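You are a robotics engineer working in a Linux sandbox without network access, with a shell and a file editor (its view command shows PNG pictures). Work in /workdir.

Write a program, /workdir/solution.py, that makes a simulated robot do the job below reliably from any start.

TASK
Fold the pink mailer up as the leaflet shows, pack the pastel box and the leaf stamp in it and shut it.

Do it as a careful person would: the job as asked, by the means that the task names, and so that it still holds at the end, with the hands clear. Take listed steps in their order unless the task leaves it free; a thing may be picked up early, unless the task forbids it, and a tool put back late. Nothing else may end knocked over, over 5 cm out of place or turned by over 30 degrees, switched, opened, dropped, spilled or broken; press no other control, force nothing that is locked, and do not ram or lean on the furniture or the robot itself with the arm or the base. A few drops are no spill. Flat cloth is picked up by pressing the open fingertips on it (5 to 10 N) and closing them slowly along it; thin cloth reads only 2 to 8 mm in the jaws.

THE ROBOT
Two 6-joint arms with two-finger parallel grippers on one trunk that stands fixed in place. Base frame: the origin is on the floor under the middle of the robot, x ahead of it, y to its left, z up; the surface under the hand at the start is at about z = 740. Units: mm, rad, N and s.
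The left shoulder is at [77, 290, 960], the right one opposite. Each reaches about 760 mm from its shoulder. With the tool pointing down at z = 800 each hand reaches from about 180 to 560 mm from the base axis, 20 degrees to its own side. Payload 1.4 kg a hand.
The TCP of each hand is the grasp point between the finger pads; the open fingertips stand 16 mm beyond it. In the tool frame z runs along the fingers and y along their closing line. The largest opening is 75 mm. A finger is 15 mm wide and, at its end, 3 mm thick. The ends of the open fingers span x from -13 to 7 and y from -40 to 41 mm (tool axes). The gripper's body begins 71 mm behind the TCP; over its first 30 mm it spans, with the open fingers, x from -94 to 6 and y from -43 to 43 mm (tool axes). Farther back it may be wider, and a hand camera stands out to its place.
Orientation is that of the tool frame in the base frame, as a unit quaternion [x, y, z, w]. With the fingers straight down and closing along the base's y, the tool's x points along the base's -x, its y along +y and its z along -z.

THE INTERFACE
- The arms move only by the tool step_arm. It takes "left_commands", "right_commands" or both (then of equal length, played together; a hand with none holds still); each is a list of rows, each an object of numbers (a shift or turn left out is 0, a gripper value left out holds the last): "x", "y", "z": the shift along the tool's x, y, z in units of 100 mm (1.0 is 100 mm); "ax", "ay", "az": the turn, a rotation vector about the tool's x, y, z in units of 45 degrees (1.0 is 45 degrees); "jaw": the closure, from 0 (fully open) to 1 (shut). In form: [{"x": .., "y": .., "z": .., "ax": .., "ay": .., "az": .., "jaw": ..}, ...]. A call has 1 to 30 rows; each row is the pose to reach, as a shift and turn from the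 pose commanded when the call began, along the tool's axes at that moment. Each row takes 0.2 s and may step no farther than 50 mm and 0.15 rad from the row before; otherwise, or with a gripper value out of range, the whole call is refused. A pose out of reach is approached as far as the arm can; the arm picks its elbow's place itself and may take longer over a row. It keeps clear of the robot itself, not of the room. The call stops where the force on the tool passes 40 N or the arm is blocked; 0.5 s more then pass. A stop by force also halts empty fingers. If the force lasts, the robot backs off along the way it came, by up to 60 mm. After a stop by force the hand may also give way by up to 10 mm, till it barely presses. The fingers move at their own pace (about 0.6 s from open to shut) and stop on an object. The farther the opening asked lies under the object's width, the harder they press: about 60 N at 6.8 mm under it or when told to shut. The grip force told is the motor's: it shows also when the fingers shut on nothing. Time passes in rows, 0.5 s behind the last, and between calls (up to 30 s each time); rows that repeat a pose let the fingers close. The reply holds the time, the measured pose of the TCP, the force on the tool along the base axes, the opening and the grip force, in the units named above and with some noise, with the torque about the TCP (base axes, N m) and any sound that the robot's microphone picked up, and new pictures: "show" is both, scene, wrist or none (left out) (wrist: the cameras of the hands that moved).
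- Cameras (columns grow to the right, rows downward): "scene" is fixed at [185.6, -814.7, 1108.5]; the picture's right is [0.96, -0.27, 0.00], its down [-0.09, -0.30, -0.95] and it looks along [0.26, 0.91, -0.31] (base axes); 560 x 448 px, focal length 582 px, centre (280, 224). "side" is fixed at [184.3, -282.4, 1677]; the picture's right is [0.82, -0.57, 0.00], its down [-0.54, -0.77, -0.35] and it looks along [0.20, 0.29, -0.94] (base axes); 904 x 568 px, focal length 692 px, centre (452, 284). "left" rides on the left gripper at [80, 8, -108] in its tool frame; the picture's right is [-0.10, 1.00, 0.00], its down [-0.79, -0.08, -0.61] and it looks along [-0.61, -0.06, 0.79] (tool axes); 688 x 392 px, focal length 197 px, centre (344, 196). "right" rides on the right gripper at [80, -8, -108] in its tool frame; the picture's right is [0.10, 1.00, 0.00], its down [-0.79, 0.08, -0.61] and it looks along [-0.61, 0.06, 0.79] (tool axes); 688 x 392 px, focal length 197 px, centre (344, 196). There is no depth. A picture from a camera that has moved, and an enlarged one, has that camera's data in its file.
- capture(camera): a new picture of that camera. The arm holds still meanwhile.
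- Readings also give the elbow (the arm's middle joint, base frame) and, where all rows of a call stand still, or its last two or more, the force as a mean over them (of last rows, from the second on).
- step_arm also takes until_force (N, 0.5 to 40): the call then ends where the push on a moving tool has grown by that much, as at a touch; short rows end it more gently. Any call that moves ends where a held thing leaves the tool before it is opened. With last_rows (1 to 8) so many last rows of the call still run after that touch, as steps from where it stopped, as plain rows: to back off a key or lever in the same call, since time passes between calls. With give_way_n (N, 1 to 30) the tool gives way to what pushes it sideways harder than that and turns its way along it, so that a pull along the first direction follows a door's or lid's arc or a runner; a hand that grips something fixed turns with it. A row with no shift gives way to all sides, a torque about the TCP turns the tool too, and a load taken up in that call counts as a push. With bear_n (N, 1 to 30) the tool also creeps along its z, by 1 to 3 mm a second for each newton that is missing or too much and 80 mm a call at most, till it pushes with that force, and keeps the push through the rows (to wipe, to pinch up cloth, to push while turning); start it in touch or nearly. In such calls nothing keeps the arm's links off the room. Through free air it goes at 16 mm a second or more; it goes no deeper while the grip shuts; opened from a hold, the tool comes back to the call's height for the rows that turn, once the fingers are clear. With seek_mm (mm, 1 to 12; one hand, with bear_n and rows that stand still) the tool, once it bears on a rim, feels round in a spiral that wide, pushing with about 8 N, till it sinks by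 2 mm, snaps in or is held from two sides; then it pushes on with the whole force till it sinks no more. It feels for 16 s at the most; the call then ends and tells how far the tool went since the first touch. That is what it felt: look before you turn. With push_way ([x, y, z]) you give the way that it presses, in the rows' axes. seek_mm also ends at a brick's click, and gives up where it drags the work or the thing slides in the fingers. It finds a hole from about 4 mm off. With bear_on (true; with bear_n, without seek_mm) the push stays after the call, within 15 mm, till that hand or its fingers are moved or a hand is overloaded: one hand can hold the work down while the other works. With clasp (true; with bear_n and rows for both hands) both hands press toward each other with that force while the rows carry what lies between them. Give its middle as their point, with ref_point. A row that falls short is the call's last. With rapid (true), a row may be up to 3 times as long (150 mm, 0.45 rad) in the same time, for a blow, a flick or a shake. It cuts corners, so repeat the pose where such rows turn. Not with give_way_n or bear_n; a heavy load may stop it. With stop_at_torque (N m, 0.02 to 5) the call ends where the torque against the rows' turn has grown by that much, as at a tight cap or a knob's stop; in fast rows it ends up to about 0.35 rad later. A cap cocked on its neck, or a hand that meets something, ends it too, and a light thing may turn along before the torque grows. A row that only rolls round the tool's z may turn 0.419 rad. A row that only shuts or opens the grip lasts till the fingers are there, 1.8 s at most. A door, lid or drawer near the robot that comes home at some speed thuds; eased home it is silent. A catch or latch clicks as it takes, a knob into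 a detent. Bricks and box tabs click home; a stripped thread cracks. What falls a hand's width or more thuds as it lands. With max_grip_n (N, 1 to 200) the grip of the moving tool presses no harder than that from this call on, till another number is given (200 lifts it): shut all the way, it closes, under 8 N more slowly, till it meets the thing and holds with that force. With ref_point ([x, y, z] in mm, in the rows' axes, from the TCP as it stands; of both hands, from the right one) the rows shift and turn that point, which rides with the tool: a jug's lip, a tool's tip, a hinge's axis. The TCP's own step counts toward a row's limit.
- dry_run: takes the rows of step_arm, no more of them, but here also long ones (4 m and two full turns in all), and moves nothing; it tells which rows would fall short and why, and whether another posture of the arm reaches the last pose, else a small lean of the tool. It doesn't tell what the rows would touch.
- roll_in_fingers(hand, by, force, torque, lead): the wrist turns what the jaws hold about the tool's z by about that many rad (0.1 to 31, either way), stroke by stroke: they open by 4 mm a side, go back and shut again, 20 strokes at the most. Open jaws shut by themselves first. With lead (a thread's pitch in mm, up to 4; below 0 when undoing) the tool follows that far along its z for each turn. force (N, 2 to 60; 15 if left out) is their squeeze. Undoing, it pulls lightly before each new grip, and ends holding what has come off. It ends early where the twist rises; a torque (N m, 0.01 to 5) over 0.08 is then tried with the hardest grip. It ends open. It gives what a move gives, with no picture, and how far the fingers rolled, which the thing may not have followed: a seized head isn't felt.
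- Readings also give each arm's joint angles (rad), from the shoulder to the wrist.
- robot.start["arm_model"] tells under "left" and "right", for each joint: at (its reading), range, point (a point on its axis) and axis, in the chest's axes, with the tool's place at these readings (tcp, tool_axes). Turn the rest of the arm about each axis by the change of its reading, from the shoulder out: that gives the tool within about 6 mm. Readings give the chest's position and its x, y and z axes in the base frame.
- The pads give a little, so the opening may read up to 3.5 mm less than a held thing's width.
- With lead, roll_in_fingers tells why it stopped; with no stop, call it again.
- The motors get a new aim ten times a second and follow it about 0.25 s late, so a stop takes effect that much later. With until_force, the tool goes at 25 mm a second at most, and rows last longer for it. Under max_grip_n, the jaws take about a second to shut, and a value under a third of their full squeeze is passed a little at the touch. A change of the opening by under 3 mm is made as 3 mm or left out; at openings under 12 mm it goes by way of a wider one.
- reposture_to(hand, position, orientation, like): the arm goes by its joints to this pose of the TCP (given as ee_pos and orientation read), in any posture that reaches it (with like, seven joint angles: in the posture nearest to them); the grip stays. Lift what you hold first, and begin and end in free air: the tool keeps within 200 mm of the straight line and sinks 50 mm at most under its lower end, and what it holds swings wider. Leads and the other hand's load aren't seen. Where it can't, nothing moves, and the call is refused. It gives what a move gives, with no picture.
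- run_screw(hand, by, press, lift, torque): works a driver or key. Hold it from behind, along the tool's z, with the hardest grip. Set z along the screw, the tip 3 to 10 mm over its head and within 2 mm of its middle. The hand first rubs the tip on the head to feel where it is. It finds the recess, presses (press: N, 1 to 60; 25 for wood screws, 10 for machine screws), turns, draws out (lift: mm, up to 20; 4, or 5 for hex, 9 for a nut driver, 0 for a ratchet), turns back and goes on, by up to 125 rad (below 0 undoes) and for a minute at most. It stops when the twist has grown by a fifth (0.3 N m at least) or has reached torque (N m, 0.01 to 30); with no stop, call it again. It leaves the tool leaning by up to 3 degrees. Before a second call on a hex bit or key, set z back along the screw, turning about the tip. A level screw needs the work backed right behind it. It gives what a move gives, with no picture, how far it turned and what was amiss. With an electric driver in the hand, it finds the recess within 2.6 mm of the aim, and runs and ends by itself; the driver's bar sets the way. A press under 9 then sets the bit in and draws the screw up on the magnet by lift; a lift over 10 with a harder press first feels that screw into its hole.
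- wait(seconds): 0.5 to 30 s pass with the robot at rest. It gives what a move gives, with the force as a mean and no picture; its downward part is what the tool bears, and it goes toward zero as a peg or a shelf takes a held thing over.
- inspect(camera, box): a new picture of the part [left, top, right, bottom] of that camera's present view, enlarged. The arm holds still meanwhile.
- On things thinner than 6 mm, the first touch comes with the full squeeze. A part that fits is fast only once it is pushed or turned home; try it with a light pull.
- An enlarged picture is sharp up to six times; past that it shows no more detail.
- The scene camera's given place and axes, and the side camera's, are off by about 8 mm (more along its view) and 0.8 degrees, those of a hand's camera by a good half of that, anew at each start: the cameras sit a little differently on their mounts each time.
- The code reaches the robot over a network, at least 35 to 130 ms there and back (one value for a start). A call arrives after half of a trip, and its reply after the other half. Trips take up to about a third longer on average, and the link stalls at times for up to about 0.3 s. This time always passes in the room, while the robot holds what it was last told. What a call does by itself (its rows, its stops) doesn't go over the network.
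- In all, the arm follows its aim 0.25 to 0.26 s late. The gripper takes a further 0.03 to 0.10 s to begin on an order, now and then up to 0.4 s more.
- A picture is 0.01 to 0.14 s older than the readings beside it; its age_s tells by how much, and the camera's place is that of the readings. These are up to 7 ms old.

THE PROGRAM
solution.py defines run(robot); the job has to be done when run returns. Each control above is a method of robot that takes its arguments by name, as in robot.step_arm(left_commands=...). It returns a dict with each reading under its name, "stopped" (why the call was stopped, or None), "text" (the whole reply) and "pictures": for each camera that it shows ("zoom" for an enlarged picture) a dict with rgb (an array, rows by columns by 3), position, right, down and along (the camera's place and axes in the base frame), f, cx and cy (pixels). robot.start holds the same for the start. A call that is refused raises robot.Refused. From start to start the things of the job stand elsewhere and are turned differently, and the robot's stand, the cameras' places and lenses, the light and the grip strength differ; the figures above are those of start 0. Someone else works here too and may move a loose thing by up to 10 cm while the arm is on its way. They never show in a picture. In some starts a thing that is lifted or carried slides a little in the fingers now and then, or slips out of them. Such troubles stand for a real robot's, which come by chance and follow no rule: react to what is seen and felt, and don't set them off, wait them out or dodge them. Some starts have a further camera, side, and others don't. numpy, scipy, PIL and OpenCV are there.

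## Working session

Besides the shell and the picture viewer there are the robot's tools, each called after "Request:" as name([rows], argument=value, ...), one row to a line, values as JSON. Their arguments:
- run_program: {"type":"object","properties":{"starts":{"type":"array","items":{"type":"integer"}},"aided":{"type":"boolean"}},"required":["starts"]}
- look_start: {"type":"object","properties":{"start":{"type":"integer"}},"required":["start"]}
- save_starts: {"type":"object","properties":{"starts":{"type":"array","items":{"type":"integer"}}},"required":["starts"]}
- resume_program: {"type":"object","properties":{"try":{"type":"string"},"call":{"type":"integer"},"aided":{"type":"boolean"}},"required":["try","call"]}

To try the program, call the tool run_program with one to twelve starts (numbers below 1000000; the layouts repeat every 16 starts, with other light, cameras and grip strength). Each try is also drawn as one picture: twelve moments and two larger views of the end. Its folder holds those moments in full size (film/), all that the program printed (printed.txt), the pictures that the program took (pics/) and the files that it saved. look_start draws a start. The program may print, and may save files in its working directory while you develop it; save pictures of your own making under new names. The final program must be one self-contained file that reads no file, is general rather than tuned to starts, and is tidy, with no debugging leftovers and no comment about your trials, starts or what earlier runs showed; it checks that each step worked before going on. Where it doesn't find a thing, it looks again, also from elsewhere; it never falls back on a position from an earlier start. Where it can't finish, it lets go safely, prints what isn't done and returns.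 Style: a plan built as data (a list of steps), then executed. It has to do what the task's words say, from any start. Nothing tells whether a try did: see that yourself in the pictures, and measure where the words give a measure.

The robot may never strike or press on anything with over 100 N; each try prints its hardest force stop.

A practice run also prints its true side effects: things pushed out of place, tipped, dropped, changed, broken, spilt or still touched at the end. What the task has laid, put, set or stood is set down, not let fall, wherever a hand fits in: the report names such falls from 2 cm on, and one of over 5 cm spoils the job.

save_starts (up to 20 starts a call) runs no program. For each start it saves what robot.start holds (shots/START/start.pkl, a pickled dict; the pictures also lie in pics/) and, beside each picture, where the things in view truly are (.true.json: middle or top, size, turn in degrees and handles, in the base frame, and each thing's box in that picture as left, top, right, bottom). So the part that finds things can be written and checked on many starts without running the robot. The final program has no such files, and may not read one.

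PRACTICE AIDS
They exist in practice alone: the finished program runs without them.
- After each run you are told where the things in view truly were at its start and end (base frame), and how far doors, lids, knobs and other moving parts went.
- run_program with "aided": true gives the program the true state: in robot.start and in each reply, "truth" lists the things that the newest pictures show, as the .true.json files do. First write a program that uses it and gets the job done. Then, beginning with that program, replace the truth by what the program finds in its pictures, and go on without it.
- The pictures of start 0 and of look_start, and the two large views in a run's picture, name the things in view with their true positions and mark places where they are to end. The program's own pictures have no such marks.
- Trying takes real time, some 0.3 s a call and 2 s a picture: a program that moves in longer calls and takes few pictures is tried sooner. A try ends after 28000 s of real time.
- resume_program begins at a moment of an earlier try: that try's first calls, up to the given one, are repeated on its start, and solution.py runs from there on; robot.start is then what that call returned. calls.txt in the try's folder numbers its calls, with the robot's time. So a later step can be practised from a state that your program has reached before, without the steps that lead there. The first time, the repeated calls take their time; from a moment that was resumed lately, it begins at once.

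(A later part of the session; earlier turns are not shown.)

```bash
cd /workdir; cat dev/j_fold.py
```

```text
# ----------------------------------------------------------------------------------------------
# Holding and moving the mailer
# ----------------------------------------------------------------------------------------------
FRONT, BACK, TUCK = -51.6, 51.6, 212.2      # the creases, along u on the flat blank
INNER, STRIP_END, RIM_HEIGHT = 156.1, 215.7, 66.5
TUCKED = 65         # the lid stays down this far only with its tuck flap behind the front wall


def hold_strip(job, name):
    """Press the mailer down by its flat side strip."""
    b, s = job.box, SIDE[name]
    job.go(name, Aim(b.at(-5, s * 160, 80), b.turned(s * 90, 0, -s * 22), 68), Aim(b.at(-5, s * 141, 20)),
           Aim(b.at(-5, s * 141, 6)), Aim(push=-22 * UP), speed=25)


def hold_floor(job, name):
    """Press the mailer down from inside."""
    b, s = job.box, SIDE[name]
    job.go(name, Aim(b.at(-25, s * 190, 120), b.turned(-s * 90, 14, -s * 27), 22), Aim(b.at(-16, s * 48, 100)),
           Aim(b.at(2, s * 33, 20)), Aim(b.at(5, s * 33, 8)), Aim(push=-16 * UP), speed=25)
    job.check(name, 20, "the hand does not get into the mailer")


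def hold_rim(job, name):
    """Press the mailer down with the back of a finger laid on a finished side wall."""
    b, s = job.box, SIDE[name]
    top = b.at(12, s * 82.5, RIM_HEIGHT + 2)
    job.go(name, Aim(top + b.way(0, s * 60, 30), b.turned(0, 0, -s * 70), 0), Aim(top + 9 * UP), speed=20)
    job.go(name, Aim(top, push=-4 * UP), Aim(), Aim(push=-15 * UP), speed=5)
    job.check(name, 18, "the hand has missed the side wall")


def grip_front(job, name, beside=44, height=42, tilt=42, push=0):
    """Take the front wall by its faces; the outer finger stands it up if it leans outwards."""
    b, s = job.box, SIDE[name]
    R, p = b.turned(-s * 90, 0, -s * tilt), b.at(FRONT, s * beside, height)
    lean = max(61 * math.cos(b.folds["front"] * DEG), 0)
    wide = p - b.way(lean / 2, 0, 0)
    over = wide - R[:, 2] * (80 - height) / -R[2, 2]
    job.go(name, Aim(over + b.way(-10, s * 60, 25), R, 26 + lean), Aim(over), Aim(wide), speed=25)
    job.go(name, Aim(p, gap=26), Aim(gap=CARD, shut=True), Aim(), Aim(), Aim(push=-push * UP),
           speed=8, hold=2, max_grip_n=40)
    if not 1 < job.arms[name].width < 7:
        raise Trouble("the front wall is not in the fingers")
    return job.arms[name].aim


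def stands_right(job, within=(10, 15, 5)):
    return (np.abs(job.box.pose - workplaces(job)[0]) < within).all()


def slide_blank(job):
    """Slide the flat blank to its workplace under a fingertip of each hand."""
    start, goal = job.box.pose, workplaces(job)[0]
    boxes = [Mailer(start + t * (goal - start)) for t in np.linspace(0, 1, 6)]
    tracks = {}
    for name, s in SIDE.items():
        R = attitude(-s * 80, 0, -s * 20)

        def ease(spot):
            points = [b.at(spot[0], s * spot[1], CARD) for b in boxes]
            return min(min(job.arms[name].room(p, R), 0.2, (p[0] - 205) / 200) for p in points) - 2e-4 * abs(spot[0])
        u, v = max([(0, 119), (30, 119), (-30, 119), (0, 185), (82, 108), (-82, 108), (160, 100)], key=ease)
        tracks[name] = [b.at(u, s * v, CARD + tip_depth(R)) for b in boxes]
        job.go(name, Aim(tracks[name][0] + 90 * UP, R, 0), Aim(tracks[name][0] + 8 * UP))
    job.rig.move({n: [Aim(track[0]), Aim(push=-5 * UP)] for n, track in tracks.items()}, speed=5)
    job.rig.move({n: [Aim(p, push=3.6 * unit(p - q) - 5 * UP) for q, p in zip(track, track[1:])]
                  for n, track in tracks.items()}, speed=8, hold=2)
    job.rig.move({n: [Aim(push=ZERO), Aim(track[-1] + 30 * UP)] for n, track in tracks.items()}, speed=10)
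    job.box = boxes[-1]


def drag_mailer(job):
    """Draw the mailer to its workplace by the front wall."""
    b = job.box
    held = grip_front(job, "left", height=42 if b.folds["left front ear"] > 30 else 25)
    goal = workplaces(job)[0] - (24 * math.cos(b.folds["front"] * DEG), 0, 0)     # the wall will spring back
    boxes = [Mailer(b.pose + t * (goal - b.pose), b.folds) for t in (0.33, 0.67, 1)]
    job.go("left", *[Aim(m.at(*b.local(held.p)), m.axes @ b.axes.T @ held.R) for m in boxes], speed=10, hold=2)
    job.box = boxes[-1]


# ----------------------------------------------------------------------------------------------
# Folding. Card springs back, so each crease is folded well beyond its angle and held there.
# ----------------------------------------------------------------------------------------------
def pushing(box, panel, u, v, under, R, force):
    """Shut fingertips `under` mm off a panel's outer face, pushing it the way it folds."""
    return Aim(box.at(u, v, -under, panel), R, 0.0, box.way(0, 0, force, panel), 0)


def swung(aim, point, axis, angle, share=1.0):
    """An aim swung round an axis through a point; the tool turns by a share of that angle."""
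    return Aim(point + rot(axis * angle * DEG) @ (aim.p - point), rot(axis * share * angle * DEG) @ aim.R)


def raise_front(job):
    """One finger pins the floor behind the crease, the other takes the wall's edge, and the hand
    leans over. Each round leaves the wall higher, till the jaws close on its faces."""
    b = job.box
    name = "right" if b.pose[2] < -15 else "left"
    arm, s, pin = job.arms[name], SIDE[name], b.at(FRONT + 8, 48, CARD)

    def leaning(angle):
        return b.axes @ ry(angle * DEG) @ attitude(-s * 90, 0, -s * 0.8 * max(angle, 0))
    stand_aside(job, OTHER[name])
    job.go(name, Aim(pin + 90 * UP, leaning(0), 75, finger=s), Aim(pin + 6 * UP))
    for _ in range(5):
        job.rig.settle(name)
        job.go(name, Aim(pin, leaning(-4.5)), Aim(push=-13 * UP), speed=5)
        job.go(name, Aim(gap=69, shut=True), hold=6, max_grip_n=7)
        job.go(name, Aim(push=-17 * UP), Aim(pin, leaning(20), arm.width), speed=5, max_grip_n=11)
        upright = arm.width < 22
        job.go(name, Aim(pin, leaning(35 if upright else 42), arm.width), speed=5, max_grip_n=40 if upright else 11)
        job.rig.wait(4)
        if arm.width < 12:
            job.go(name, Aim(push=-4 * UP), Aim(pin + 4 * UP, leaning(0), CARD, ZERO), speed=8)
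            break
        job.go(name, Aim(gap=min(arm.width + 30, 75), shut=False), Aim(gap=75, push=ZERO), Aim(), speed=8, max_grip_n=15)
        job.go(name, Aim(pin + b.way(2, 0, 5), leaning(0)), speed=8, max_grip_n=200)


def raise_back(job):
    """Pin the back wall down and swing the floor up by the front wall, which creases the back one."""
    b, axis = job.box, job.box.way(0, 1, 0)
    held = grip_front(job, "left", beside=50, height=8, tilt=35)
    job.go("right", Aim(b.at(85, -70, 70), b.turned(90, -5, 36), 0), Aim(b.at(76, -50, 11), b.turned(90, -17, 36)),
           Aim(b.at(74, -50, 6), push=-16 * UP), speed=25)

    def lifted(*angles):
        return [swung(held, b.at(BACK, 0, CARD / 2), axis, a, 0.12) for a in angles]
    job.go("left", *lifted(15, 30, 45, 60, 75, 90, 105), speed=10)
    job.rig.wait(7)
    job.go("left", *lifted(90, 75, 62), speed=10)
    job.go("right", Aim(push=ZERO), Aim(b.at(100, -110, 70), b.turned(70, 0, 45)),
           Aim(b.at(90, -220, 120), b.turned(0, 8, 55)))
    job.go("left", *lifted(45, 30, 15, 0), Aim(push=-8 * UP), speed=10)
    job.go("left", *[swung(held, b.at(FRONT, 0, CARD / 2), axis, a) for a in (20, 35, 44)], speed=6, hold=12)
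    job.go("left", swung(held, b.at(FRONT, 0, CARD / 2), axis, -20), speed=8)


def set_back(job):
    """Reach under the lid, and push the back wall over as far as its ears let it go."""
    b = job.box
    table = table_of((45, 70, 85, 100, 112, 122, 145), (155, 155, 150, 115, 70, 46, 44), (22, 12, 7, 6, 6, 5, 3),
                     (8, 0, -5, -5, 0, 0, 0), (66, 62, 58, 52, 46, 42, 30), (0.5, 1, 1.2, 1.6, 2.5, 4, 4))

    def at(angle, share=1.0, out=0):
        along, under, ahead, tilt, force = table(angle)
        return pushing(b.folded({"back": angle}), "back", BACK + along, -45 - out, under,
                       b.turned(0, ahead, tilt), force * share)

    def low(angle, force, out=0):
        return pushing(b.folded({"back": angle}), "back", BACK + 46, -45 - out, 6, b.turned(0, -5, 45), force)
    first = min(b.folds["back"], 45)
    hold_strip(job, "left")
    job.go("right", at(first, 0, 125), at(first, 0), speed=20)
    job.go("right", *[at(angle) for angle in (58, 70, 85, 100, 112, 122, 132)], speed=10)
    job.go("right", Aim(at(145).p, at(145).R, push=b.way(-4, 0, -13)), speed=4)
    job.rig.wait(9)
    job.go("right", at(135), at(122, 0.6), low(100, 1), low(85, 0), low(68, 0), low(68, 0, 130), speed=14)


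def set_front(job):
    """Push the front wall over as far as its ears let it go."""
    b = job.box
    table = table_of((40, 90, 120, 145), (6, 3, 3, 3), (12, 10, 16, 20), (0, 3, 4, 4))

    def at(angle, share=1.0):
        under, ahead, force = table(angle)
        return pushing(b.folded({"front": angle}), "front", FRONT - 44, -50, under,
                       b.turned(90, ahead, 18), force * share)
    first = at(min(b.folds["front"] - 15, 40), 0)
    hold_strip(job, "left")
    job.go("right", Aim(first.p + b.way(-10, -30, 80), first.R), first, speed=25)
    job.go("right", *[at(angle) for angle in (60, 75, 90, 110, 130)], speed=8)
    job.go("right", Aim(at(145).p, at(145).R, push=b.way(6, 0, -17)), speed=4)
    job.rig.wait(9)
    job.go("right", at(135), at(120, 0.6), at(100, 0.2), at(85, 0), at(65, 0), speed=14)


def fold_ears(job, name):
    """Sweep the two ears of one side round, nearly flat against their walls."""
    b, s = job.box, SIDE[name]
    angles = (-25, 15, 55, 90, 125, 155)
    tables = {"back": table_of(angles, (10, 10, 15, 45, 65, 78), (-8, -6, 12, 20, 20, 25), (42, 42, 46, 40, 32, 24)),
              "front": table_of(angles, (60, 60, 60, 60, 70, 78), (28, 26, 18, 10, 0, -8), (15, 20, 30, 33, 28, 22))}
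    hold_strip(job, OTHER[name])
    for wall, u in (("back", BACK + 13), ("front", FRONT - 13)):
        ear = f"{name} {wall} ear"

        def at(angle, force=1.3):
            roll, ahead, tilt = tables[wall](angle)
            return pushing(b.folded({ear: angle}), ear, u, s * 123, 5, b.turned(s * roll, ahead, -s * tilt), force)
        if b.folds[ear] < 75:
            first, last = at(min(b.folds[ear], 0) - 20, 0), at(75, 0)
            job.go(name, Aim(first.p + b.way(-15, s * 65, 50), first.R, 0), Aim(first.p + b.way(0, s * 35, 5)), first)
            job.go(name, *[at(angle) for angle in (-10, 15, 35, 55, 75, 90, 110, 125, 140, 155)], speed=8, hold=12)
            job.go(name, at(125, 0), at(100, 0), last, Aim(last.p + b.way(0, s * 70, 60)), speed=14)


def square_walls(job):
    """Push the front and back walls upright again, so that the ears lie low enough to be covered."""
    b = job.box

    def front(angle, force):
        return pushing(b.folded({"front": angle}), "front", FRONT - 45, 65, 4, b.turned(70, 8, -25), force)

    def back(angle, force, out=0):
        return pushing(b.folded({"back": angle}), "back", BACK + 50, 55 + out, 6, b.turned(0, -5, -45), force)
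    hold_strip(job, "right")
    job.go("left", Aim(back(60, 0, 120).p + 40 * UP, back(60, 0).R), back(60, 0, 70), back(60, 0), speed=20)
    job.go("left", back(78, 1), back(94, 4), speed=6, hold=10)
    job.go("left", back(80, 0), back(62, 0), back(62, 0, 80), Aim(b.at(0, 190, 100)), speed=20)
    first = front(50, 0)
    job.go("left", Aim(first.p + b.way(0, 90, 50), first.R), Aim(first.p + b.way(0, 40, 0)), first, speed=20)
    job.go("left", front(75, 1), front(94, 4), speed=6, hold=10)
    job.go("left", front(80, 0), first, Aim(first.p + b.way(0, 110, 50)), speed=20)


def lift_strip(job, name):
    """Raise a flat side strip by the friction of one pad on its edge, so that it stays off the table."""
    b, s, outer, wall = job.box, SIDE[name], name + " outer wall", name + " inner wall"
    R = b.turned(0, 6, -s * 12)

    def edge(angle, out=0, force=4):
        m = b.folded({outer: angle, name + " wall top": 0, wall: 0})
        return Aim(m.at(-24, s * (STRIP_END + out), 1, wall), push=m.way(0, -s * force, min(angle / 5, 1), wall))
    p = edge(0, 10).p
    job.go(name, Aim(p + 80 * UP, R, 60, finger=s))
    for down, inwards in ((3, 6), (2, 8), (5, 9), (3, 10)):
        job.go(name, Aim(p + 10 * UP))
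        job.go(name, Aim(p - UP, push=-(down + 1) * UP), speed=5)
        job.go(name, Aim(edge(0).p - UP, push=edge(0, 0, inwards).push - down * UP), speed=3, hold=2)
        job.go(name, *[edge(angle) for angle in (5, 15, 28, 42)], speed=5, hold=12)
        job.go(name, edge(25, 0, 1), edge(15, 20, 0), speed=10)
        if job.glance(name, between(outer, 0, 24, 2))[outer] > 7:
            return
    raise Trouble("the side strip stays on the table")


def rolling(box, name, outer, rolled, u, along, under, R, force):
    """Fingertips on a side strip whose inner wall is rolled by that angle from its outer wall."""
    top = np.interp(rolled, (0, 30, 60, 90, 120, 160, 180), (0, 15, 42, 65, 78, 79, 75))
    m = box.folded({name + " outer wall": outer, name + " wall top": top, name + " inner wall": rolled - top})
    return pushing(m, name + " inner wall", u, SIDE[name] * (INNER + along), under, R, force)


def bend_strip(job, name):
    """Reach under a raised side strip, stand its outer wall up and bend its inner wall level."""
    def at(outer, rolled, along, tilt, force=1.0, under=2.5):
        return rolling(job.box, name, outer, rolled, -16, along, under, job.box.turned(0, 20, -SIDE[name] * tilt), force)
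    first = at(0, 0, 85, 52, 0, -8)
    job.go(name, Aim(first.p + 20 * UP, first.R, 0, ZERO, 0), first, at(0, 0, 48, 52, 0, -8), speed=10)
    job.go(name, at(25, 10, 45, 52), at(50, 15, 42, 50), at(75, 15, 36, 45), at(89, 25, 30, 45, 1.5),
           at(89, 58, 25, 42, 2.5), at(90, 88, 22, 40, 4), speed=8)
    job.check(name, 15, "the fingers have missed the side strip")


def clasp_strip(job, name):
    """Stand a bent strip that has sprung back up again, with one finger outside it and one on top."""
    b, s, wall = job.box, SIDE[name], name + " outer wall"
    R = b.turned(0, 22, -s * 39)

    def outside(angle, force, under=1):
        m = b.folded({wall: angle})
        return Aim(m.at(-16, s * 116, -under, wall), R, 75, m.way(0, 0, force, wall), s)
    first = outside(b.folds[wall], 0, 9)
    job.go(name, replace(first, p=first.p - 60 * R[:, 2]), first, speed=15)
    job.go(name, *[outside(angle, 4) for angle in np.linspace(b.folds[wall], 90, 4)], speed=4)
    job.go(name, Aim(gap=55), Aim(gap=45), Aim(gap=36, push=b.way(0, -s, -4)), speed=3, hold=2)


def roll_wall(job, name, rolled):
    """The far hand takes the inner wall over and rolls it down, against the near hand outside."""
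    b, s, far = job.box, SIDE[name], OTHER[name]

    def at(angle, along=48, force=2.4, u=-6):
        return rolling(b, name, 90, angle, u, along, 2.5, b.turned(s * 8, 32, s * 30), force)
    first = at(rolled - 17, 50, 0, -10)
    job.go(far, Aim(push=ZERO), Aim(job.arms[far].aim.p + b.way(-15, -s * 9, 55)),
           Aim(b.at(-22, -s * 40, 100), first.R, 0), Aim(first.p + 15 * UP))
    job.go(far, first, at(rolled, 49, 2, -10), speed=5)
    job.go(name, Aim(push=ZERO, finger=0), Aim(b.at(-14, s * 64, 76)),
           Aim(b.at(-14, s * 100, 78), b.turned(0, 20, -s * 48), 0), Aim(b.at(-10, s * 100, 50)),
           Aim(b.at(-8, s * 92, 45), push=b.way(0, -s * 1.5, 0)), speed=8)
    job.check(name, 11, "the side wall has sprung back")
    job.way_back[far] = [Aim(gap=0, finger=0), Aim(b.at(-22, s * 12, 50)), Aim(b.at(-25, -s * 40, 100))]
    job.go(far, at(max(rolled, 122)), at(140), *[replace(at(angle, 46), gap=22, finger=s) for angle in (145, 156)],
           speed=6)


def seat_wall(job, name):
    """The far hand stands one finger on the floor and opens, which pushes the inner wall home against
    the near hand. That one then presses the wall's top till the tab clicks into its slot."""
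    b, s, far = job.box, SIDE[name], OTHER[name]
    top, foot, clicks = b.at(-32, s * 77, RIM_HEIGHT), b.at(1, s * 43, 5.5), job.rig.clicks

    def spread(gap):
        job.go(far, *[Aim(foot, gap=g) for g in np.arange(gap, job.arms[far].aim.gap, -3.5)[::-1] for _ in range(2)],
               speed=3, hold=1, max_grip_n=36)

    def squeeze(force, down):
        job.rig.move({far: Aim(push=b.way(0, s * force, -down)), name: Aim(push=b.way(0, -s * force, 0))}, speed=4)
    job.go(far, Aim(foot + 3 * UP, finger=-s), Aim(foot, push=b.way(0, s, -6)), Aim(push=-16 * UP), speed=4, hold=1)
    job.go(name, Aim(b.at(-6, s * 92, 28)), speed=6)
    squeeze(11, 16)
    spread(50)
    squeeze(0, 19)
    job.go(name, Aim(b.at(-12, s * 101, 50)), Aim(b.at(-24, s * 100, 75)),
           Aim(top + 7 * UP, b.turned(0, 11, -s * 58)), speed=10)
    for gap, beside in ((55, 0), (60, 3), (None, -2)):
        job.go(name, Aim(top + b.way(0, s * beside, 0), push=-4 * UP), Aim(push=-25 * UP), speed=3, hold=2)
        job.go(far, Aim(gap=job.arms[far].width - 7), speed=3, hold=5, max_grip_n=3)
        if job.rig.clicks > clicks or not gap:
            break
        job.go(name, Aim(push=ZERO), Aim(top + 8 * UP), speed=10)
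        spread(gap)
    job.go(far, Aim(foot, gap=12), Aim(push=ZERO), *job.way_back.pop(far), speed=15, max_grip_n=200)


def fold_side(job, name):
    clicks = job.rig.clicks
    outer, top, inner = (job.box.folds[f"{name} {part}"] for part in ("outer wall", "wall top", "inner wall"))
    sprung = outer < 78 and top + inner > 55
    try:
        if outer < 78:
            hold_floor(job, OTHER[name])
            if outer < 11:
                lift_strip(job, name)
            (clasp_strip if sprung else bend_strip)(job, name)
        roll_wall(job, name, 132 if sprung else 105)
        seat_wall(job, name)
    finally:
        if job.rig.clicks > clicks:
            job.latched.add(name)


def fold_wing(job, name):
    """Sweep a wing round, nearly flat against the lid, which gives way a little meanwhile."""
    b, s, wing = job.box, SIDE[name], name + " wing"
    table = table_of((-25, 15, 55, 90, 125, 170), (0, 6, 8, 4, -1, -4), (117, 117, 118, 117, 116, 115),
                     (8, 6, 4, 4, 4, 4), (28, 28, 28, 30, 40, 58), (18, 20, 22, 25, 34, 42), (66, 63, 60, 56, 48, 36))

    def at(angle, force=2.3):
        give, v, under, roll, ahead, tilt = table(angle)
        m = b.folded({wing: angle, "lid": b.folds["lid"] + give * min(force, 1)})
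        return pushing(m, wing, 152, s * v, under, b.turned(s * roll, ahead, -s * tilt), force)
    grip_front(job, OTHER[name], push=8)
    first, last = at(-25, 0), at(75, 0)
    job.go(name, Aim(first.p + b.way(0, s * 70, 30), first.R, 0), first)
    job.go(name, *[at(angle) for angle in (-5, 15, 35, 55, 75, 90, 110, 125, 140, 155, 168)], speed=8, hold=14)
    job.go(name, at(140, 0), at(120, 0), at(100, 0), last, Aim(last.p + b.way(0, s * 70, 30)), speed=14)


def fold_tuck(job):
    """Take the tuck flap by its faces and curl it over, swinging the lid back to make room."""
    b, slant = job.box, 40 * DEG

    def at(lid, tuck, along=24):
        m = b.folded({"lid": lid, "tuck": tuck})
        z, y = m.way(-math.cos(slant), math.sin(slant), 0, "tuck"), m.way(0, 0, 1, "tuck")
        return Aim(m.at(TUCK + along, -10, CARD / 2, "tuck"), np.c_[np.cross(y, z), y, z])
    grip_front(job, "left", push=8)
    now = b.folds["lid"], b.folds["tuck"]
    job.go("right", Aim(b.at(20, -170, 240), at(*now).R, 44), at(*now, 75), at(*now))
    job.go("right", Aim(gap=CARD, shut=True), hold=4, max_grip_n=40)
    if not 1 < job.arms["right"].width < 7:
        raise Trouble("the tuck flap is not in the fingers")
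    curl = [(-13, 17), (-25, 35), (-35, 52), (-45, 70), (-53, 87), (-60, 105), (-63, 122), (-65, 140)]
    job.go("right", *[at(lid, tuck) for lid, tuck in curl if tuck > now[1]], speed=10)
    job.rig.wait(4)
    job.go("right", at(-58, 118), at(-45, 95), at(-30, 80), at(-15, 75), speed=12)
    job.go("right", Aim(gap=36, shut=False), Aim(), at(-15, 75, 85), Aim(b.at(-40, -160, 200), b.turned(-20, 15, 30)),
           speed=25, max_grip_n=200)


def shut_lid(job):
    """One finger brings the lid down; the other bends the tuck flap in behind the front wall."""
    b, v = job.box, 35

    def axes(angle):
        return b.axes @ ry(-angle * DEG) @ attitude(90, 0, 12)

    def behind(lid, angle, back, force=1.6, gap=75, v=v):
        m, under = b.folded({"lid": lid}), 0.5 + max(0, back * math.sin((angle - lid) * DEG))
        return Aim(m.at(TUCK - back, v, -under, "lid"), axes(angle), gap, m.way(0, 0, force, "lid"), -1)

    def pinch(lid, tuck, back, down):
        m = b.folded({"lid": lid, "tuck": tuck})
        p = m.at(TUCK - back, v, -0.5, "lid")
        span = (p - m.at(TUCK + down, v, -0.5, "tuck")) @ b.axes
        push = m.way(0, 0, 2.3, "lid") + m.way(0, 0, np.clip((tuck - b.folds["tuck"]) / 3, 0, 4), "tuck")
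        return Aim(p, axes(math.degrees(math.atan2(span[2], span[0]))), np.linalg.norm(span), push, -1)
    hold_rim(job, "left")
    lid = b.folds["lid"]
    first = behind(lid - 5, 16, 22, 0, v=-v) if lid < TUCKED else behind(lid - 8, 15, 24, 0, 55)
    job.go("right", Aim(first.p + b.way(0, -110, 62), first.R, first.gap, finger=-1), Aim(first.p + 62 * UP), speed=25)
    job.go("right", first, speed=12)
    if lid < TUCKED:
        job.go("right", *[behind(lid, angle, 22, v=across) for lid, angle, across in
                          np.linspace((lid, 16, -v), (15, 8, v), 4)[1:]], speed=8)
        job.go("right", behind(30, 4, 20), behind(47, -2, 18), pinch(47, b.folds["tuck"] - 4, 20, 34), speed=6, hold=2)
        job.go("right", pinch(47, 95, 22, 31), pinch(47, 110, 23, 30), pinch(47, 122, 24, 30), speed=4, hold=1)
        job.go("right", pinch(58, 118, 24, 30), pinch(66, 112, 24, 29), pinch(72, 107, 24, 28), speed=4, hold=1)
    job.go("right", behind(73, 25, 24, 3, 50), behind(82, 15, 24, 4, 55), behind(90, 8, 24, 6, 55), speed=4, hold=3)
    job.go("right", Aim(push=ZERO), Aim(b.at(-26, v, 110)), Aim(b.at(-40, -150, 130)), speed=20)


def is_shut(job):
    """Seen from low at the side, a lid that is ajar stands out against the table."""
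    b = job.box
    if b.folds["lid"] < TUCKED:
        return False
    job.go("left", Aim(b.at(-25, 150, 70), b.turned(0, 0, -62)))
    picture = job.picture("left")
    job.park()
    shut, ajar = (picture.cover(b.folded({"lid": lid, "tuck": 179 - lid})) > 0 for lid in (88, 80))
    return picture.pink[ajar & ~shut].mean() < 0.3
```

```bash
cd /workdir; cat dev/b_arm.py; cat dev/z_dev.py
```

```text
# ----------------------------------------------------------------------------------------------
# Arms
# ----------------------------------------------------------------------------------------------
WRIST_TO_TCP = vec(44, 0, 166.8)
TCP_TO_TIP = vec(-1, 0, 16)
TIP_CORNER = vec(5.2, 0, 15.7)      # the corner of the shut fingers that their camera sees
JOINT_LOW = vec(-2.58, -1.53, 0.05, -1.535, 0.04, -2.055)
JOINT_HIGH = vec(3.0, 2.05, 3.05, 1.535, 3.1, 2.055)
PLAY = vec(0.2, 0.08, 0.08, 0.05, 0.1, 0.07) * DEG
FRICTION = vec(0.3, 0.95, 0.8, 0.55, 0.55, 0.5) * DEG
STIFFNESS = vec(80, 80, 80, 11, 10, 10)     # N m per rad
DECK_FRONT, DECK_TOP = 161, 861             # the deck that the arms stand on
# Balls round the left hand, from its tips: x, y, z, radius, and the share of the opening that adds
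# to y. The last two are its camera and its wrist.
BULGES = np.array([(x, s * y, z, r, s * share) for s in (-1, 1) for x, y, z, r, share in (
    (6, 10, -30, 8, 0.5), (6, 24, -76, 6, 0.5), (-94, 13, -66, 8, 0.5), (6, 43, -95, 3, 0), (-94, 43, -95, 3, 0))]
    + [(85, 7, -138, 21, 0), (-45, 0, -183, 40, 0)])
LENS = {"left": (vec(79.8, 7.8, -108.3), rot([-0.49557, -0.54752, 1.6019])),
        "right": (vec(79.8, -7.8, -108.3), rot([-0.53341, -0.48375, 1.41611]))}


def forward(side, q):
    """TCP pose at the joint angles q."""
    turn, pitch = rz(-side * q[0]), ry(q[1] + q[2] + q[3])
    wrist = rx(-side * (q[4] - math.pi / 2)) @ rz(-side * q[5])
    p = (vec(20, 0, 0) + ry(q[1]) @ vec(0, 0, 264) + ry(q[1] + q[2]) @ vec(-60, 0, 245)
         + pitch @ (vec(0, 0, 73.5) + wrist @ WRIST_TO_TCP))
    return vec(60, 300 * side, 960) + turn @ p, turn @ pitch @ wrist


def inverse(side, p, R):
    """Joint angles of a TCP pose. Beyond the arm's length, the elbow comes out overstretched."""
    w = p - R @ WRIST_TO_TCP - vec(60, 300 * side, 960)
    heading = math.atan2(w[1], w[0])
    M = rz(-heading) @ R
    pitch = math.atan2(M[0, 2], M[2, 2]) % (2 * math.pi)
    r, z = math.hypot(w[0], w[1]) - 20 - 73.5 * math.sin(pitch), w[2] - 73.5 * math.cos(pitch)
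    fore = math.hypot(60, 245)
    c = (r * r + z * z - 264 ** 2 - fore ** 2) / (2 * 264 * fore)
    bend = math.acos(np.clip(c, -1, 0.99)) - 7 * max(c - 0.99, 0)
    shoulder = math.atan2(r, z) - math.atan2(fore * math.sin(bend), 264 + fore * c)
    elbow = bend + math.atan2(60, 245)
    return vec(-side * heading, shoulder, elbow, pitch - shoulder - elbow,
               math.pi / 2 + side * math.asin(np.clip(M[1, 2], -1, 1)),
               -side * math.atan2(M[1, 0], M[1, 1]))


def strain(side, q, point, force):
    """How far the joints must be commanded beyond q for a point of the tool to push with `force`."""
    def place(q):
        p, R = forward(side, q)
        return p + R @ point
    if not force.any():
        return np.zeros(6)
    return np.array([(place(q + 1e-3 * e) - place(q)) @ force for e in np.eye(6)]) / STIFFNESS


def tip_depth(R, opening=0.0):
    """How far the lowest point of the fingertips lies under their middle."""
    return 5.0 * abs(R[2, 0]) + (1.5 + opening / 2) * abs(R[2, 1]) + 1 - abs(R[2, 2])


def deck_gaps(side, p, R, opening):
    """How far the parts of a hand stay from the deck, given its TCP pose."""
    parts = p + (TCP_TO_TIP + BULGES[:, :3] + BULGES[:, 4:] * (0, opening, 0)) * (1, side, 1) @ R.T
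    outside = parts[:, ::2] - (DECK_FRONT, DECK_TOP)
    return np.hypot(*np.maximum(outside, 0).T) + np.minimum(outside.max(1), 0) - BULGES[:, 3]


def sag(q):
    """How much gravity loads each joint, as a share of the shoulder's full load."""
    upper, fore, hand = math.sin(q[1]), math.sin(q[1] + q[2] - 0.24), math.sin(q[1] + q[2] + q[3])
    return vec(0, 0.8 * upper + 0.45 * fore + 0.12 * hand, 0.45 * fore + 0.12 * hand, 0.24 * hand, 0, 0)


@dataclass
class Aim:
    """A waypoint of a hand. What is left out stays as it was."""
    p: np.ndarray = None        # the end of the working finger's pad
    R: np.ndarray = None
    gap: float = None           # between the pads
    push: np.ndarray = None     # N, at p
    finger: float = None        # which one works: -1 or 1 along the tool's y, 0 for their middle
    shut: bool = None           # the jaws squeeze what keeps them `gap` apart

    def after(self, last):
        aim = Aim(*(old if new is None else new for old, new in zip(astuple(last), astuple(self))))
        if self.p is None:
            aim.p = last.p + last.R[:, 1] * (aim.finger - last.finger) * last.gap / 2
        return aim

    def middle(self):
        return self.p - self.R[:, 1] * self.finger * self.gap / 2

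    def point(self):
        """Where p lies in the tool's frame."""
        return TCP_TO_TIP + vec(0, self.finger * self.gap / 2, 0)

    def towards(self, other, t):
        """The aim a share t of the way to another one."""
        start = Aim(finger=other.finger).after(self)
        p, gap, push, finger = (a + t * (b - a) for a, b in (
            (start.p, other.p), (self.gap, other.gap), (self.push, other.push), (self.finger, other.finger)))
        R = self.R @ rot(t * rotvec(self.R.T @ other.R))
        return Aim(p + R[:, 1] * (finger - other.finger) * gap / 2, R, gap, push, finger, other.shut)


class Arm:
    """One arm. Poses are those of the middle of the fingertips, as they truly stand.

    `errors` holds what the readings leave out: joint offsets (6), the shift (3) and tilt (2) of
    the arm's foot, the shift (3) and turn (3) of the camera on its mount, and the joints' sag."""

    SPREAD = np.r_[[3.0] * 6, 8, 8, 4, 0.4, 0.4, [4.0] * 3, [0.5] * 3, 0.6]

    def __init__(self, name):
        self.name, self.side = name, SIDE[name]
        self.errors = np.zeros(18)
        self.friction = FRICTION.copy()
        self.droop = np.zeros(6)
        self.way = np.zeros(6)       # the way each joint last moved, -1 to 1
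        self.trim = np.zeros(6)      # extra joint command found by settling
        self.q = self.sent = self.aim = self.wanted = None

    def foot(self, errors):
        tilt = rot(vec(errors[9], errors[10], 0) * DEG)
        base = vec(60, 300 * self.side, 919)
        return base - tilt @ base + errors[6:9], tilt

    def tip_at(self, q, way, errors):
        p, R = forward(self.side, q + (errors[:6] + errors[17] * sag(q)) * DEG - PLAY * way)
        shift, tilt = self.foot(errors)
        return shift + tilt @ (p + R @ TCP_TO_TIP), tilt @ R

    def lens_at(self, q, way, errors):
        p, R = self.tip_at(q, way, errors)
        place, axes = LENS[self.name]
        return p + R @ (place - TCP_TO_TIP + errors[11:14]), R @ rot(errors[14:17] * DEG) @ axes

    def tip(self):
        return self.tip_at(self.q, self.way, self.errors)

    def joints_for(self, p, R):
        shift, tilt = self.foot(self.errors)
        q = inverse(self.side, tilt.T @ (p - R @ TCP_TO_TIP - shift), tilt.T @ R)
        q = q - self.errors[:6] * DEG
        return q - self.errors[17] * sag(q) * DEG

    def margins(self, p, R, opening=0.0, strained=0.0):
        """How far (rad, or mm / 200) a pose is from each joint limit and from the robot's deck, both
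        truly and as it is commanded."""
        q = self.joints_for(p, R)
        gaps = np.minimum(deck_gaps(self.side, p - R @ TCP_TO_TIP, R, opening),
                          deck_gaps(self.side, *forward(self.side, q + strained), opening))
        return np.r_[q - JOINT_LOW, JOINT_HIGH - q, q[2] - 0.58, gaps / 200]

    def room(self, p, R):
        return self.margins(p, R).min()

    def eased(self, aim):
        """The aim, with the tool turned as little as it takes to leave the arm room."""
        def lack(turn):
            turned = replace(aim, R=rot(turn) @ aim.R)
            return 0.03 - self.margins(turned.middle(), turned.R, aim.gap, strained)
        turn, strained = ZERO, strain(self.side, self.joints_for(aim.middle(), aim.R), aim.point(), aim.push)
        for _ in range(14):
            now = lack(turn)
            if now.max() < 0.003:
                return replace(aim, R=rot(turn) @ aim.R)
            slopes = np.array([now - lack(turn + 0.01 * e) for e in np.eye(3)]).T[now > 0] / 0.01
            step = np.linalg.solve(slopes.T @ slopes + 0.02 * np.eye(3), slopes.T @ now[now > 0])
            turn = turn + step * min(1, 0.06 / (np.linalg.norm(step) + 1e-9))
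        raise Trouble(f"the {self.name} hand cannot reach {np.round(aim.p)}")

    def read(self, reply):
        q = np.delete(np.array(reply[self.name + "_joint angles"], float), 2)
        self.q, self.width = q, reply[self.name + "_gripper_width"]
        self.force = np.array(reply[self.name + "_ft_force"], float)

    def command(self, aim):
        """The row to send for an aim: it leads each joint by its friction and by the push."""
        eased = self.eased(aim)
        q = self.joints_for(eased.middle(), eased.R)
        step = (q - self.wanted) / (0.12 * DEG)
        way = np.clip(self.way + step, -1, 1)
        self.trim *= np.exp(-np.abs(step) / 30) * (np.abs(way - self.way) < 0.5)
        self.way, self.wanted, self.aim = way, q, aim
        return self.lead()

    def lead(self):
        aim = self.aim
        q = (self.wanted + self.way * (self.friction + PLAY) + self.droop + self.trim
             + strain(self.side, self.wanted, aim.point(), aim.push))
        p, R = forward(self.side, np.clip(q, JOINT_LOW, JOINT_HIGH))
        p[0] += max(4 - deck_gaps(self.side, p, R, aim.gap).min(), 0)
        return p, R, 0.0 if aim.shut else aim.gap

    def lag(self):
        return self.wanted + self.way * PLAY - self.q

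    def learn_friction(self, ways, lags):
        """Correct the lead from how far the joints lagged after moves in free air."""
        for j in range(6):
            A = np.c_[ways[:, j], np.ones(len(ways))]
            more, bias = np.linalg.solve(A.T @ A + np.eye(2), A.T @ lags[:, j])
            self.friction[j] += more
            self.droop[j] += bias

    def correct(self, errors):
        """Take on new errors: the same joint angles now mean another pose."""
        self.errors = errors
        self.aim = Aim(*self.tip_at(self.wanted, np.zeros(6), self.errors), finger=0).after(self.aim)


class Rig:
    """Both arms and the cameras."""

    def __init__(self, robot):
        self.robot = robot
        self.arms = {name: Arm(name) for name in SIDE}
        self.clicks = 0
        self.take(robot.start)
        for arm in self.arms.values():
            arm.aim, arm.sent = Aim(*arm.tip(), arm.width, ZERO, 0, False), forward(arm.side, arm.q)

    def call(self, control, **arguments):
        try:
            reply = getattr(self.robot, control)(**arguments)
        except self.robot.Refused as refusal:
            raise Trouble(f"{control} was refused: {refusal}")
        self.clicks += sum("click" in line for line in reply.get("text", "").splitlines() if "heard" in line)
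        return reply

    def take(self, reply):
        self.reply = reply
        for arm in self.arms.values():
            arm.read(reply)
        return reply

    def anchor(self, name):
        """Aim at where the hand stands, and tell the arm so: this makes the commanded pose known."""
        arm = self.arms[name]
        arm.aim = Aim(*arm.tip(), push=ZERO, finger=0).after(arm.aim)
        arm.wanted = arm.joints_for(arm.aim.middle(), arm.aim.R)
        arm.way, arm.trim = np.zeros(6), np.zeros(6)
        p, R = arm.lead()[:2]
        with suppress(Trouble):
            self.take(self.call("reposture_to", hand=name, position=p.tolist(),
                                orientation=Rotation.from_matrix(R).as_quat().tolist(),
                                like=np.insert(arm.wanted, 2, 0.0).tolist()))
            arm.sent = p, R

    def move(self, paths, speed=30.0, hold=0, **options):
        """Run each hand through its aims, at `speed` mm a row. Two hands pass theirs together."""
        paths = {n: p if isinstance(p, list) else [p] for n, p in paths.items()}
        rows = {n: [] for n in paths}
        legs = max(len(p) for p in paths.values())
        for leg in range(legs):
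            ends = {n: (self.arms[n].aim, (p[leg] if leg < len(p) else Aim()).after(self.arms[n].aim))
                    for n, p in paths.items()}
            count = math.ceil(max(max(np.linalg.norm(b.middle() - a.middle()) / speed,
                                      np.linalg.norm(rotvec(a.R.T @ b.R)) / min(0.1, speed * 0.012),
                                      np.linalg.norm(b.push - a.push) / 4, 1) for a, b in ends.values()))
            shares = list(np.arange(1, count + 1) / count)
            if leg == legs - 1 and speed > 12:
                shares[-1:] = [1 - 0.45 / count, 1 - 0.15 / count, 1.0]
            for n, (a, b) in ends.items():
                rows[n] += [self.arms[n].command(a.towards(b, t)) for t in shares]
        return self.play({n: r + r[-1:] * hold for n, r in rows.items()}, **options)

    def play(self, rows, **options):
        """Send commanded TCP poses, halving steps that are too long for one row."""
        k, last = 0, {n: self.arms[n].sent for n in rows}
        while k < len(next(iter(rows.values()))):
            turns = {n: rotvec(last[n][1].T @ rows[n][k][1]) for n in rows}
            if any(np.linalg.norm(rows[n][k][0] - last[n][0]) > 48
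                   or np.linalg.norm(turns[n]) > 0.145 for n in rows):
                for n in rows:
                    rows[n].insert(k, ((last[n][0] + rows[n][k][0]) / 2,
                                       last[n][1] @ rot(turns[n] / 2), rows[n][k][2]))
            else:
                last, k = {n: rows[n][k] for n in rows}, k + 1
        size = math.ceil(k / math.ceil(k / 30))
        for first in range(0, k, size):
            commands = {}
            for n in rows:
                (p0, R0), part = self.arms[n].sent, rows[n][first:first + size]
                commands[n + "_commands"] = [
                    dict(zip(("x", "y", "z", "ax", "ay", "az", "jaw"),
                             map(float, (*(R0.T @ (p - p0) / 100), *(rotvec(R0.T @ R) / (45 * DEG)),
                                         np.clip(1 - opening / 75, 0, 1)))))
                    for p, R, opening in part]
                self.arms[n].sent = part[-1][:2]
            reply = self.take(self.call("step_arm", **commands, **options))
            if reply["stopped"] or "out of reach" in reply["text"]:
                for n in rows:
                    self.arms[n].sent = forward(SIDE[n], self.arms[n].q)
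                raise Trouble(reply["stopped"] or "a pose is out of reach")
        return self.reply

    def wait(self, seconds):
        self.take(self.call("wait", seconds=seconds))

    def miss(self, name):
        arm = self.arms[name]
        return arm.tip()[0] - arm.aim.middle()

    def settle(self, *names, within=0.8):
        """In free air, take out what is left between the wanted and the measured joint angles."""
        for _ in range(4):
            late = [self.arms[n] for n in names if np.linalg.norm(self.miss(n)) > within]
            if not late:
                return
            for arm in late:
                lag = arm.lag()
                off = np.abs(lag) > 0.07 * DEG
                back = off & (lag * arm.way < 0)
                arm.trim = np.where(back, -np.sign(lag) * 0.15 * arm.friction,
                                    arm.trim + off * np.clip(lag, -DEG, DEG))
                arm.way = np.where(back, np.sign(lag), arm.way)
            self.play({arm.name: [arm.lead()] for arm in late})




# ======== development harness ========
import pickle, time, os, sys, traceback, base64, zlib, io
from PIL import Image
np.set_printoptions(precision=1, suppress=True, linewidth=220)
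LOG = open("log.txt", "w")
class D: n=0; truth={}; seen={}; job=None; k=0; off=None; last=None; things={}; pics=[]
T0=time.time()
def log(*w): print(f'[{D.n}]'+(f'{time.time()-T0:.0f}s' if w[0]=='STEP' else ''), *[round(x, 2) if isinstance(x, float) else x for x in w], file=LOG, flush=True)
def ints(x): return ','.join(f'{v:.0f}' for v in x).replace('-0','0')
def short(n): return {'front':'F','back':'B','lid':'L','tuck':'T'}.get(n) or n[0]+{'front ear':'fe','back ear':'be','outer wall':'o','wall top':'t','inner wall':'i','wing':'w'}[n.split(' ',1)[1]]
def absorb(r):
    for t in r.get('truth') or []:
        n=t['name']
        if 'now' in t and n.startswith('pink mailer '): D.truth[n[12:].replace('lid wing','wing').replace(' flap','').replace('front wall','front').replace('back wall','back')]=t['now']
        elif n=='pink mailer': D.truth['M']=vec(*t['centre'][:2],(t['yaw']+180)%180-90,t['tilt'])
        elif n in SIZES: D.truth[n]=vec(*t['centre'],t['yaw']%180,t.get('tilt',0))
def changes():
    out=[]
    for k,v in D.truth.items():
        if isinstance(v,np.ndarray):
            if np.abs(v-D.seen.get(k,0)).max()>1.5: out.insert(0,k[0].upper()+ints(v)); D.seen[k]=v
        elif abs(v-D.seen.get(k,0))>1.5: out.append(f'{short(k)}={v:.0f}'); D.seen[k]=v
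    return ' '.join(out)
def felt(self):
    give = np.array([strain(self.side, self.q, self.aim.point(), e) for e in np.eye(3)]).T
    return self.aim.push + np.linalg.lstsq(give / FRICTION[:, None], (self.lag() + self.trim) / FRICTION, rcond=None)[0]
Arm.felt=felt
_call=Rig.call
def call(self, control, **a):
    D.n+=1
    try: r=_call(self,control,**a)
    except Trouble as e: log('REFUSED',e); raise
    absorb(r)
    odd=[l for l in r.get('text','').split('\n') if not l.startswith(('t:','left_','right_','chest','truth')) and 'joints allow' not in l]
    odd=[l for l in odd if not l.startswith('stops so far')]
    if odd and control in ('step_arm','reposture_to','wait'): log('TEXT',' / '.join(odd)[:400])
    return r
Rig.call=call
_move=Rig.move
def move(self,paths,*a,**k):
    f=sys._getframe(1)
    if f.f_code.co_name=='go': f=f.f_back
    try: return _move(self,paths,*a,**k)
    finally:
        b=D.job.box or Mailer((0,0,0)); w=[]
        for n in (SIDE if f.f_code.co_name in BOTH else paths):
            a=self.arms[n]; p,R=a.tip(); w+=['|',n[0].upper(),ints(b.local(p+R[:,1]*a.aim.finger*a.width/2)),'m',ints(self.miss(n)@b.axes),'f',ints(a.felt()@b.axes)]+([f'w{a.width:.1f}'] if a.width>0.5 else [])+([f'F{np.linalg.norm(a.force):.0f}'] if np.linalg.norm(a.force)>17 else [])
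        c=changes()
        if c or f.f_code.co_name not in ('park','survey','stand_aside'): log(' ',f.f_code.co_name,f.f_lineno-f.f_code.co_firstlineno,c,*w)
        for cam in SNAP.get(f.f_code.co_name,()): snap(D.job,f.f_code.co_name+str(f.f_lineno-f.f_code.co_firstlineno)+cam[0],cam)
SNAP={}; BOTH=set(); FIRST=0
Rig.move=move
def plain(p):
    b=io.BytesIO(); Image.fromarray(p.rgb).save(b,'PNG')
    return dict(png=b.getvalue(),position=p.p,right=p.R[:,0],down=p.R[:,1],along=p.R[:,2],f=p.f,cx=p.c[0]+.5,cy=p.c[1]+.5,camera=p.camera,cast=D.job.casts[p.camera])
_fit=fit_mailer
def fit_mailer(pictures,box,choices,reach):
    t=time.time(); r=_fit(pictures,box,choices,reach); T=D.truth
    pickle.dump(dict(pics=[plain(p) for p in pictures],box=(box.pose,box.folds),choices=choices,reach=reach,truth=dict(T),got=r and (r.pose,r.folds)),open(f'look_{D.n:03d}.pkl','wb'))
    if r is None: log('LOOK failed',reach); return r
    if 'M' in T: log('LOOK',ints(r.pose),'err',np.round(r.pose-T['M'][:3],1),*[f'{short(k)}={T[k]:.0f}{v-T[k]:+.0f}' for k,v in r.folds.items() if k in T and (abs(v-T[k])>3 or any(k in c[0] for c in choices))],f'{time.time()-t:.0f}s')
    else: log('LOOK',ints(r.pose),*[f'{short(k)}={v:.0f}' for k,v in r.folds.items() if any(k in c[0] for c in choices)])
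    return r
_glance=Job.glance
def glance(self,name,states):
    pic=self.picture; got=[]
    self.picture=lambda c:got.append(pic(c)) or got[-1]
    try: r=_glance(self,name,states)
    finally: del self.picture
    pickle.dump(dict(pics=[plain(p) for p in got],box=(self.box.pose,self.box.folds),choices=[states],reach=0,truth=dict(D.truth)),open(f'glance_{D.n:03d}.pkl','wb'))
    log('GLANCE',*[f'{short(k)}={v:.0f} true {D.truth.get(k,0):.0f}' for k,v in r.items()]); return r
Job.glance=glance
_find=find_thing
_print=find_by_print
def find_by_print(picture,near,face):
    r=_print(picture,near,face); T=D.truth.get(near.name)
    pickle.dump(dict(pics=[plain(picture)],name=near.name,z=near.z,near=near.pose,face=face,truth=T,got=r and r.pose),open(f'print_{D.n:03d}{near.name[0]}.pkl','wb'))
    log('FIND in',near.name,r and ints(r.pose),*(['err',np.round(r.pose[:2]-T[:2],1),round((r.pose[2]-T[3]+90)%180-90,1)] if r and T is not None else []))
    return r
def find_thing(name,pictures,near=None,reach=0.0):
    z=TABLE; r=_find(name,pictures,near,reach); T=D.truth.get(name)
    pickle.dump(dict(pics=[plain(p) for p in pictures],name=name,z=z,near=near,reach=reach,truth=T,got=r and r.pose),open(f'find_{D.n:03d}{name[0]}.pkl','wb'))
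    log('FIND',name,r and ints(r.pose),*(['err',np.round(r.pose[:2]-T[:2],1),round((r.pose[2]-T[3]+90)%180-90,1)] if r and T is not None else []))
    return r
_arms=fit_arms
def fit_arms(arms,pose,views,rays,touches):
    r=_arms(arms,pose,views,rays,touches); log('CAL',r[0],'rays',len(rays),'views',len(views),'misfit',np.percentile(r[1],[50,85,100])); return r
def save(job,tag):
    d=dict(job.__dict__); d['rig']={k:v for k,v in job.rig.__dict__.items() if k not in ('robot','reply','arms')}
    d['arms']={n:dict(a.__dict__,aim=astuple(a.aim)) for n,a in job.arms.items()}
    d['box']=job.box and (job.box.pose,job.box.folds); d['things']={n:t and (t.pose,t.z) for n,t in job.things.items()}
    pickle.dump((d,D.n,D.k,D.truth),open(f'st_{D.n:03d}_{tag}.pkl','wb'))
def load(robot,blob):
    d,D.n,D.k,D.truth=pickle.loads(zlib.decompress(base64.b64decode(blob)))
    job=Job.__new__(Job); job.__dict__.update(d); job.rig=Rig.__new__(Rig); job.rig.__dict__.update(d['rig']); job.rig.robot=robot
    job.arms=job.rig.arms={n:Arm(n) for n in SIDE}
    for n,a in d['arms'].items(): job.arms[n].__dict__.update(a,aim=Aim(*a['aim']))
    job.box=d['box'] and Mailer(*d['box']); job.things={n:t and Thing(n,*t) for n,t in d['things'].items()}
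    return job
_out=carry_out
def carry_out(job,step): return _out(job,wrapped(step))
def wrapped(step):
    def do(job):
        save(job,f'k{D.k}'); log('STEP',D.k,step.what)
        try: step.do(job)
        except Trouble as e: log('TROUBLE',e); raise
    return Step(**(step.__dict__|{'do':do}))
def snap(job,tag,camera='scene',half=170,at=(0,0,50)):
    if camera=='scene' and job.scene:
        P=job.picture('scene'); c=job.box.at(*at); x,y=P.project(c); q=half*P.f/np.linalg.norm(c-P.p); H,W=P.light.shape
        im=job.rig.call('inspect',camera='scene',box=[int(max(0,x-q)),int(max(0,y-q*H/W)),int(min(W,x+q)),int(min(H,y+q*H/W))])['pictures']['zoom']['rgb']
    elif camera in SIDE: im=job.rig.call('inspect',camera=camera,box=[204,70,484,280])['pictures']['zoom']['rgb']
    else: im=job.picture(camera).rgb
    Image.fromarray(im).save(f's{D.n:03d}_{tag}.jpg',quality=92)
def run(robot):
    job=D.job=load(robot,RESUME) if RESUME else Job(robot)
    absorb(robot.start); changes(); t0=time.time(); D.k=FIRST or D.k
    if not hasattr(job,'faces'): job.faces={}
    if not hasattr(job,'latched'): job.latched={n[:-4] for n in job.reached if n.endswith(' tab')}
    try:
        for D.k in range(D.k,min(STOP+1,len(PLAN))):
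            if not carry_out(job,PLAN[D.k]): raise Trouble('not done')
        D.k+=1; save(job,f'k{D.k}'); log('END ok',f'{time.time()-t0:.0f}s')
    except Trouble as e:
        log('END FAILED',D.k,e)
        with suppress(Trouble): job.recover(); job.park()
    except Exception: log('END CRASH',traceback.format_exc()[-900:])
    log('FINAL',*[f'{short(k)}={v:.0f}' if not isinstance(v,np.ndarray) else k[0].upper()+ints(v) for k,v in D.truth.items()])
```

```bash
cd /workdir; cat tools/ed.py; cat dev/a_geom.py | head -30; cat ex/f1.py; cat lg op
```

```text
import glob
def rep(old,new,count=1):
    hits=[f for f in sorted(glob.glob('/workdir/dev/*.py'))+['/workdir/tools/dry.py'] if old in open(f).read()]
    assert len(hits)==1,(hits,old[:60])
    s=open(hits[0]).read(); assert count==0 or s.count(old)==count,(s.count(old),old[:60])
    open(hits[0],'w').write(s.replace(old,new))
def cut(start,end,new):
    hits=[f for f in sorted(glob.glob('/workdir/dev/*.py')) if start in open(f).read()]
    assert len(hits)==1,(hits,start)
    s=open(hits[0]).read(); i=s.index(start); j=s.index(end,i+1) if end else len(s)
    open(hits[0],'w').write(s[:i]+new+s[j:])
import math
from contextlib import suppress
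from dataclasses import astuple, dataclass, replace
from functools import partial

import cv2
import numpy as np
from scipy.optimize import least_squares
from scipy.spatial.transform import Rotation

# ----------------------------------------------------------------------------------------------
# Geometry (mm; angles in degrees unless they are joint angles)
# ----------------------------------------------------------------------------------------------
DEG = math.pi / 180
TABLE = 740.0
DOWN = np.diag([-1.0, 1.0, -1.0])
SIDE = {"left": 1, "right": -1}
OTHER = {"left": "right", "right": "left"}
UP, ZERO = np.array([0.0, 0.0, 1.0]), np.zeros(3)


def vec(*values):
    return np.array(values, float)


def unit(v):
    return v / (np.linalg.norm(v, axis=-1, keepdims=True) + 1e-12)


def rot(v):
# (step, function, nth go in that function, action, share of the move done first)
TABLE_OF_FAULTS={
 (389,-2):[(14,'carry',6,'drop',1),(15,'carry',6,'drop',0.4)],
 (324,-104):[(14,'carry',7,'drop',0.62)],
 (435,-46):[(14,'carry',8,'drop',1)],
 (375,-65):[(15,'carry',8,'drop',1),(12,'fold_wing',2,'abort',0)],
 (253,-47):[(14,'','','forget',0)],
 (475,0):[(15,'carry',7,'drop',0.62),(9,'roll_wall',1,'abort',0)],
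 (358,-120):[(14,'','','offset',(0,27)),(9,'seat_wall',6,'abort',0)],
 (404,-44):[(16,'shut_lid',7,'abort',0),(1,'carry',5,'drop',0.5)],
 (373,29):[(15,'','','offset',(-24,0)),(10,'roll_wall',1,'abort',0)],
 (442,13):[(16,'shut_lid',6,'abort',0),(15,'carry',6,'drop',1)],
 (316,75):[(3,'raise_back',3,'abort',0),(13,'fold_tuck',4,'abort',0),(14,'','','forget',0)],
 (387,-31):[(9,'seat_wall',1,'abort',0),(14,'carry',7,'drop',0.9)],
}
FAULTS=[]; COUNT={}
def go(self,name,*aims,**options):
    f=sys._getframe(1).f_code.co_name; n=COUNT[D.k,f]=COUNT.get((D.k,f),0)+1
    for F in FAULTS:
        if F[:3]==(D.k,f,n):
            FAULTS.remove(F); arm=self.arms[name]
            if F[4]: self.rig.move({name:[arm.aim.towards(aims[0].after(arm.aim),F[4])]},**options)
            if F[3]=='drop':
                p,R=arm.sent; self.rig.play({name:[(p,R,arm.width+8)]*6}); self.rig.play({name:[(p,R,0.)]*8})
                log('DROPPED',changes()); self.picture('scene'); log('DROPPED',changes())
            log('INJECTED',F); raise Trouble('injected')
    return self.rig.move({name:list(aims)},**options)
Job.go=go
_carry=carry
def carry(job,thing,goal,grip,via):
    for F in FAULTS:
        if F[0]==D.k and F[3]=='offset':
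            FAULTS.remove(F); d=job.box.way(*F[4],0)-job.box.way(0,job.box.local(goal.foot)[1],0); log('INJECTED',F)
            goal=Thing(goal.name,goal.pose+(d[0],d[1],0),goal.z); via=via[:-1]+[via[-1]+d]
    return _carry(job,thing,goal,grip,via)
_co=carry_out
def carry_out(job,step):
    for F in FAULTS:
        if F[0]==D.k and F[3]=='forget': FAULTS.remove(F); job.things=dict.fromkeys(SIZES); log('INJECTED',F)
    return _co(job,step)
_run=run
def run(robot):
    c=[t['centre'] for t in robot.start['truth'] if t['name']=='pink mailer'][0]
    FAULTS.extend(TABLE_OF_FAULTS.get((round(c[0]),round(c[1])),[])); log('FAULTS',FAULTS)
    _run(robot)
#!/bin/bash
# lg [grep pattern] [run prefix]
p=${2:-$(ls runs | sort | tail -1 | cut -c1-3)}
for d in runs/${p}*; do echo "== $d"; grep -E "${1:-.}" $d/log.txt | cut -c1-220 | sed -E 's/\[ +/[/g; s/  +/ /g'; done
#!/bin/bash
# op 'regex' [run prefix]: matching log lines of all starts, one per line
p=${2:-$(ls runs | sort | tail -1 | cut -c1-3)}
grep -E "$1" runs/${p}*/log.txt | sed -E 's/runs\/[0-9]+_start//; s/\/log.txt:/ /; s/  +/ /g' | cut -c1-${3:-170}
```

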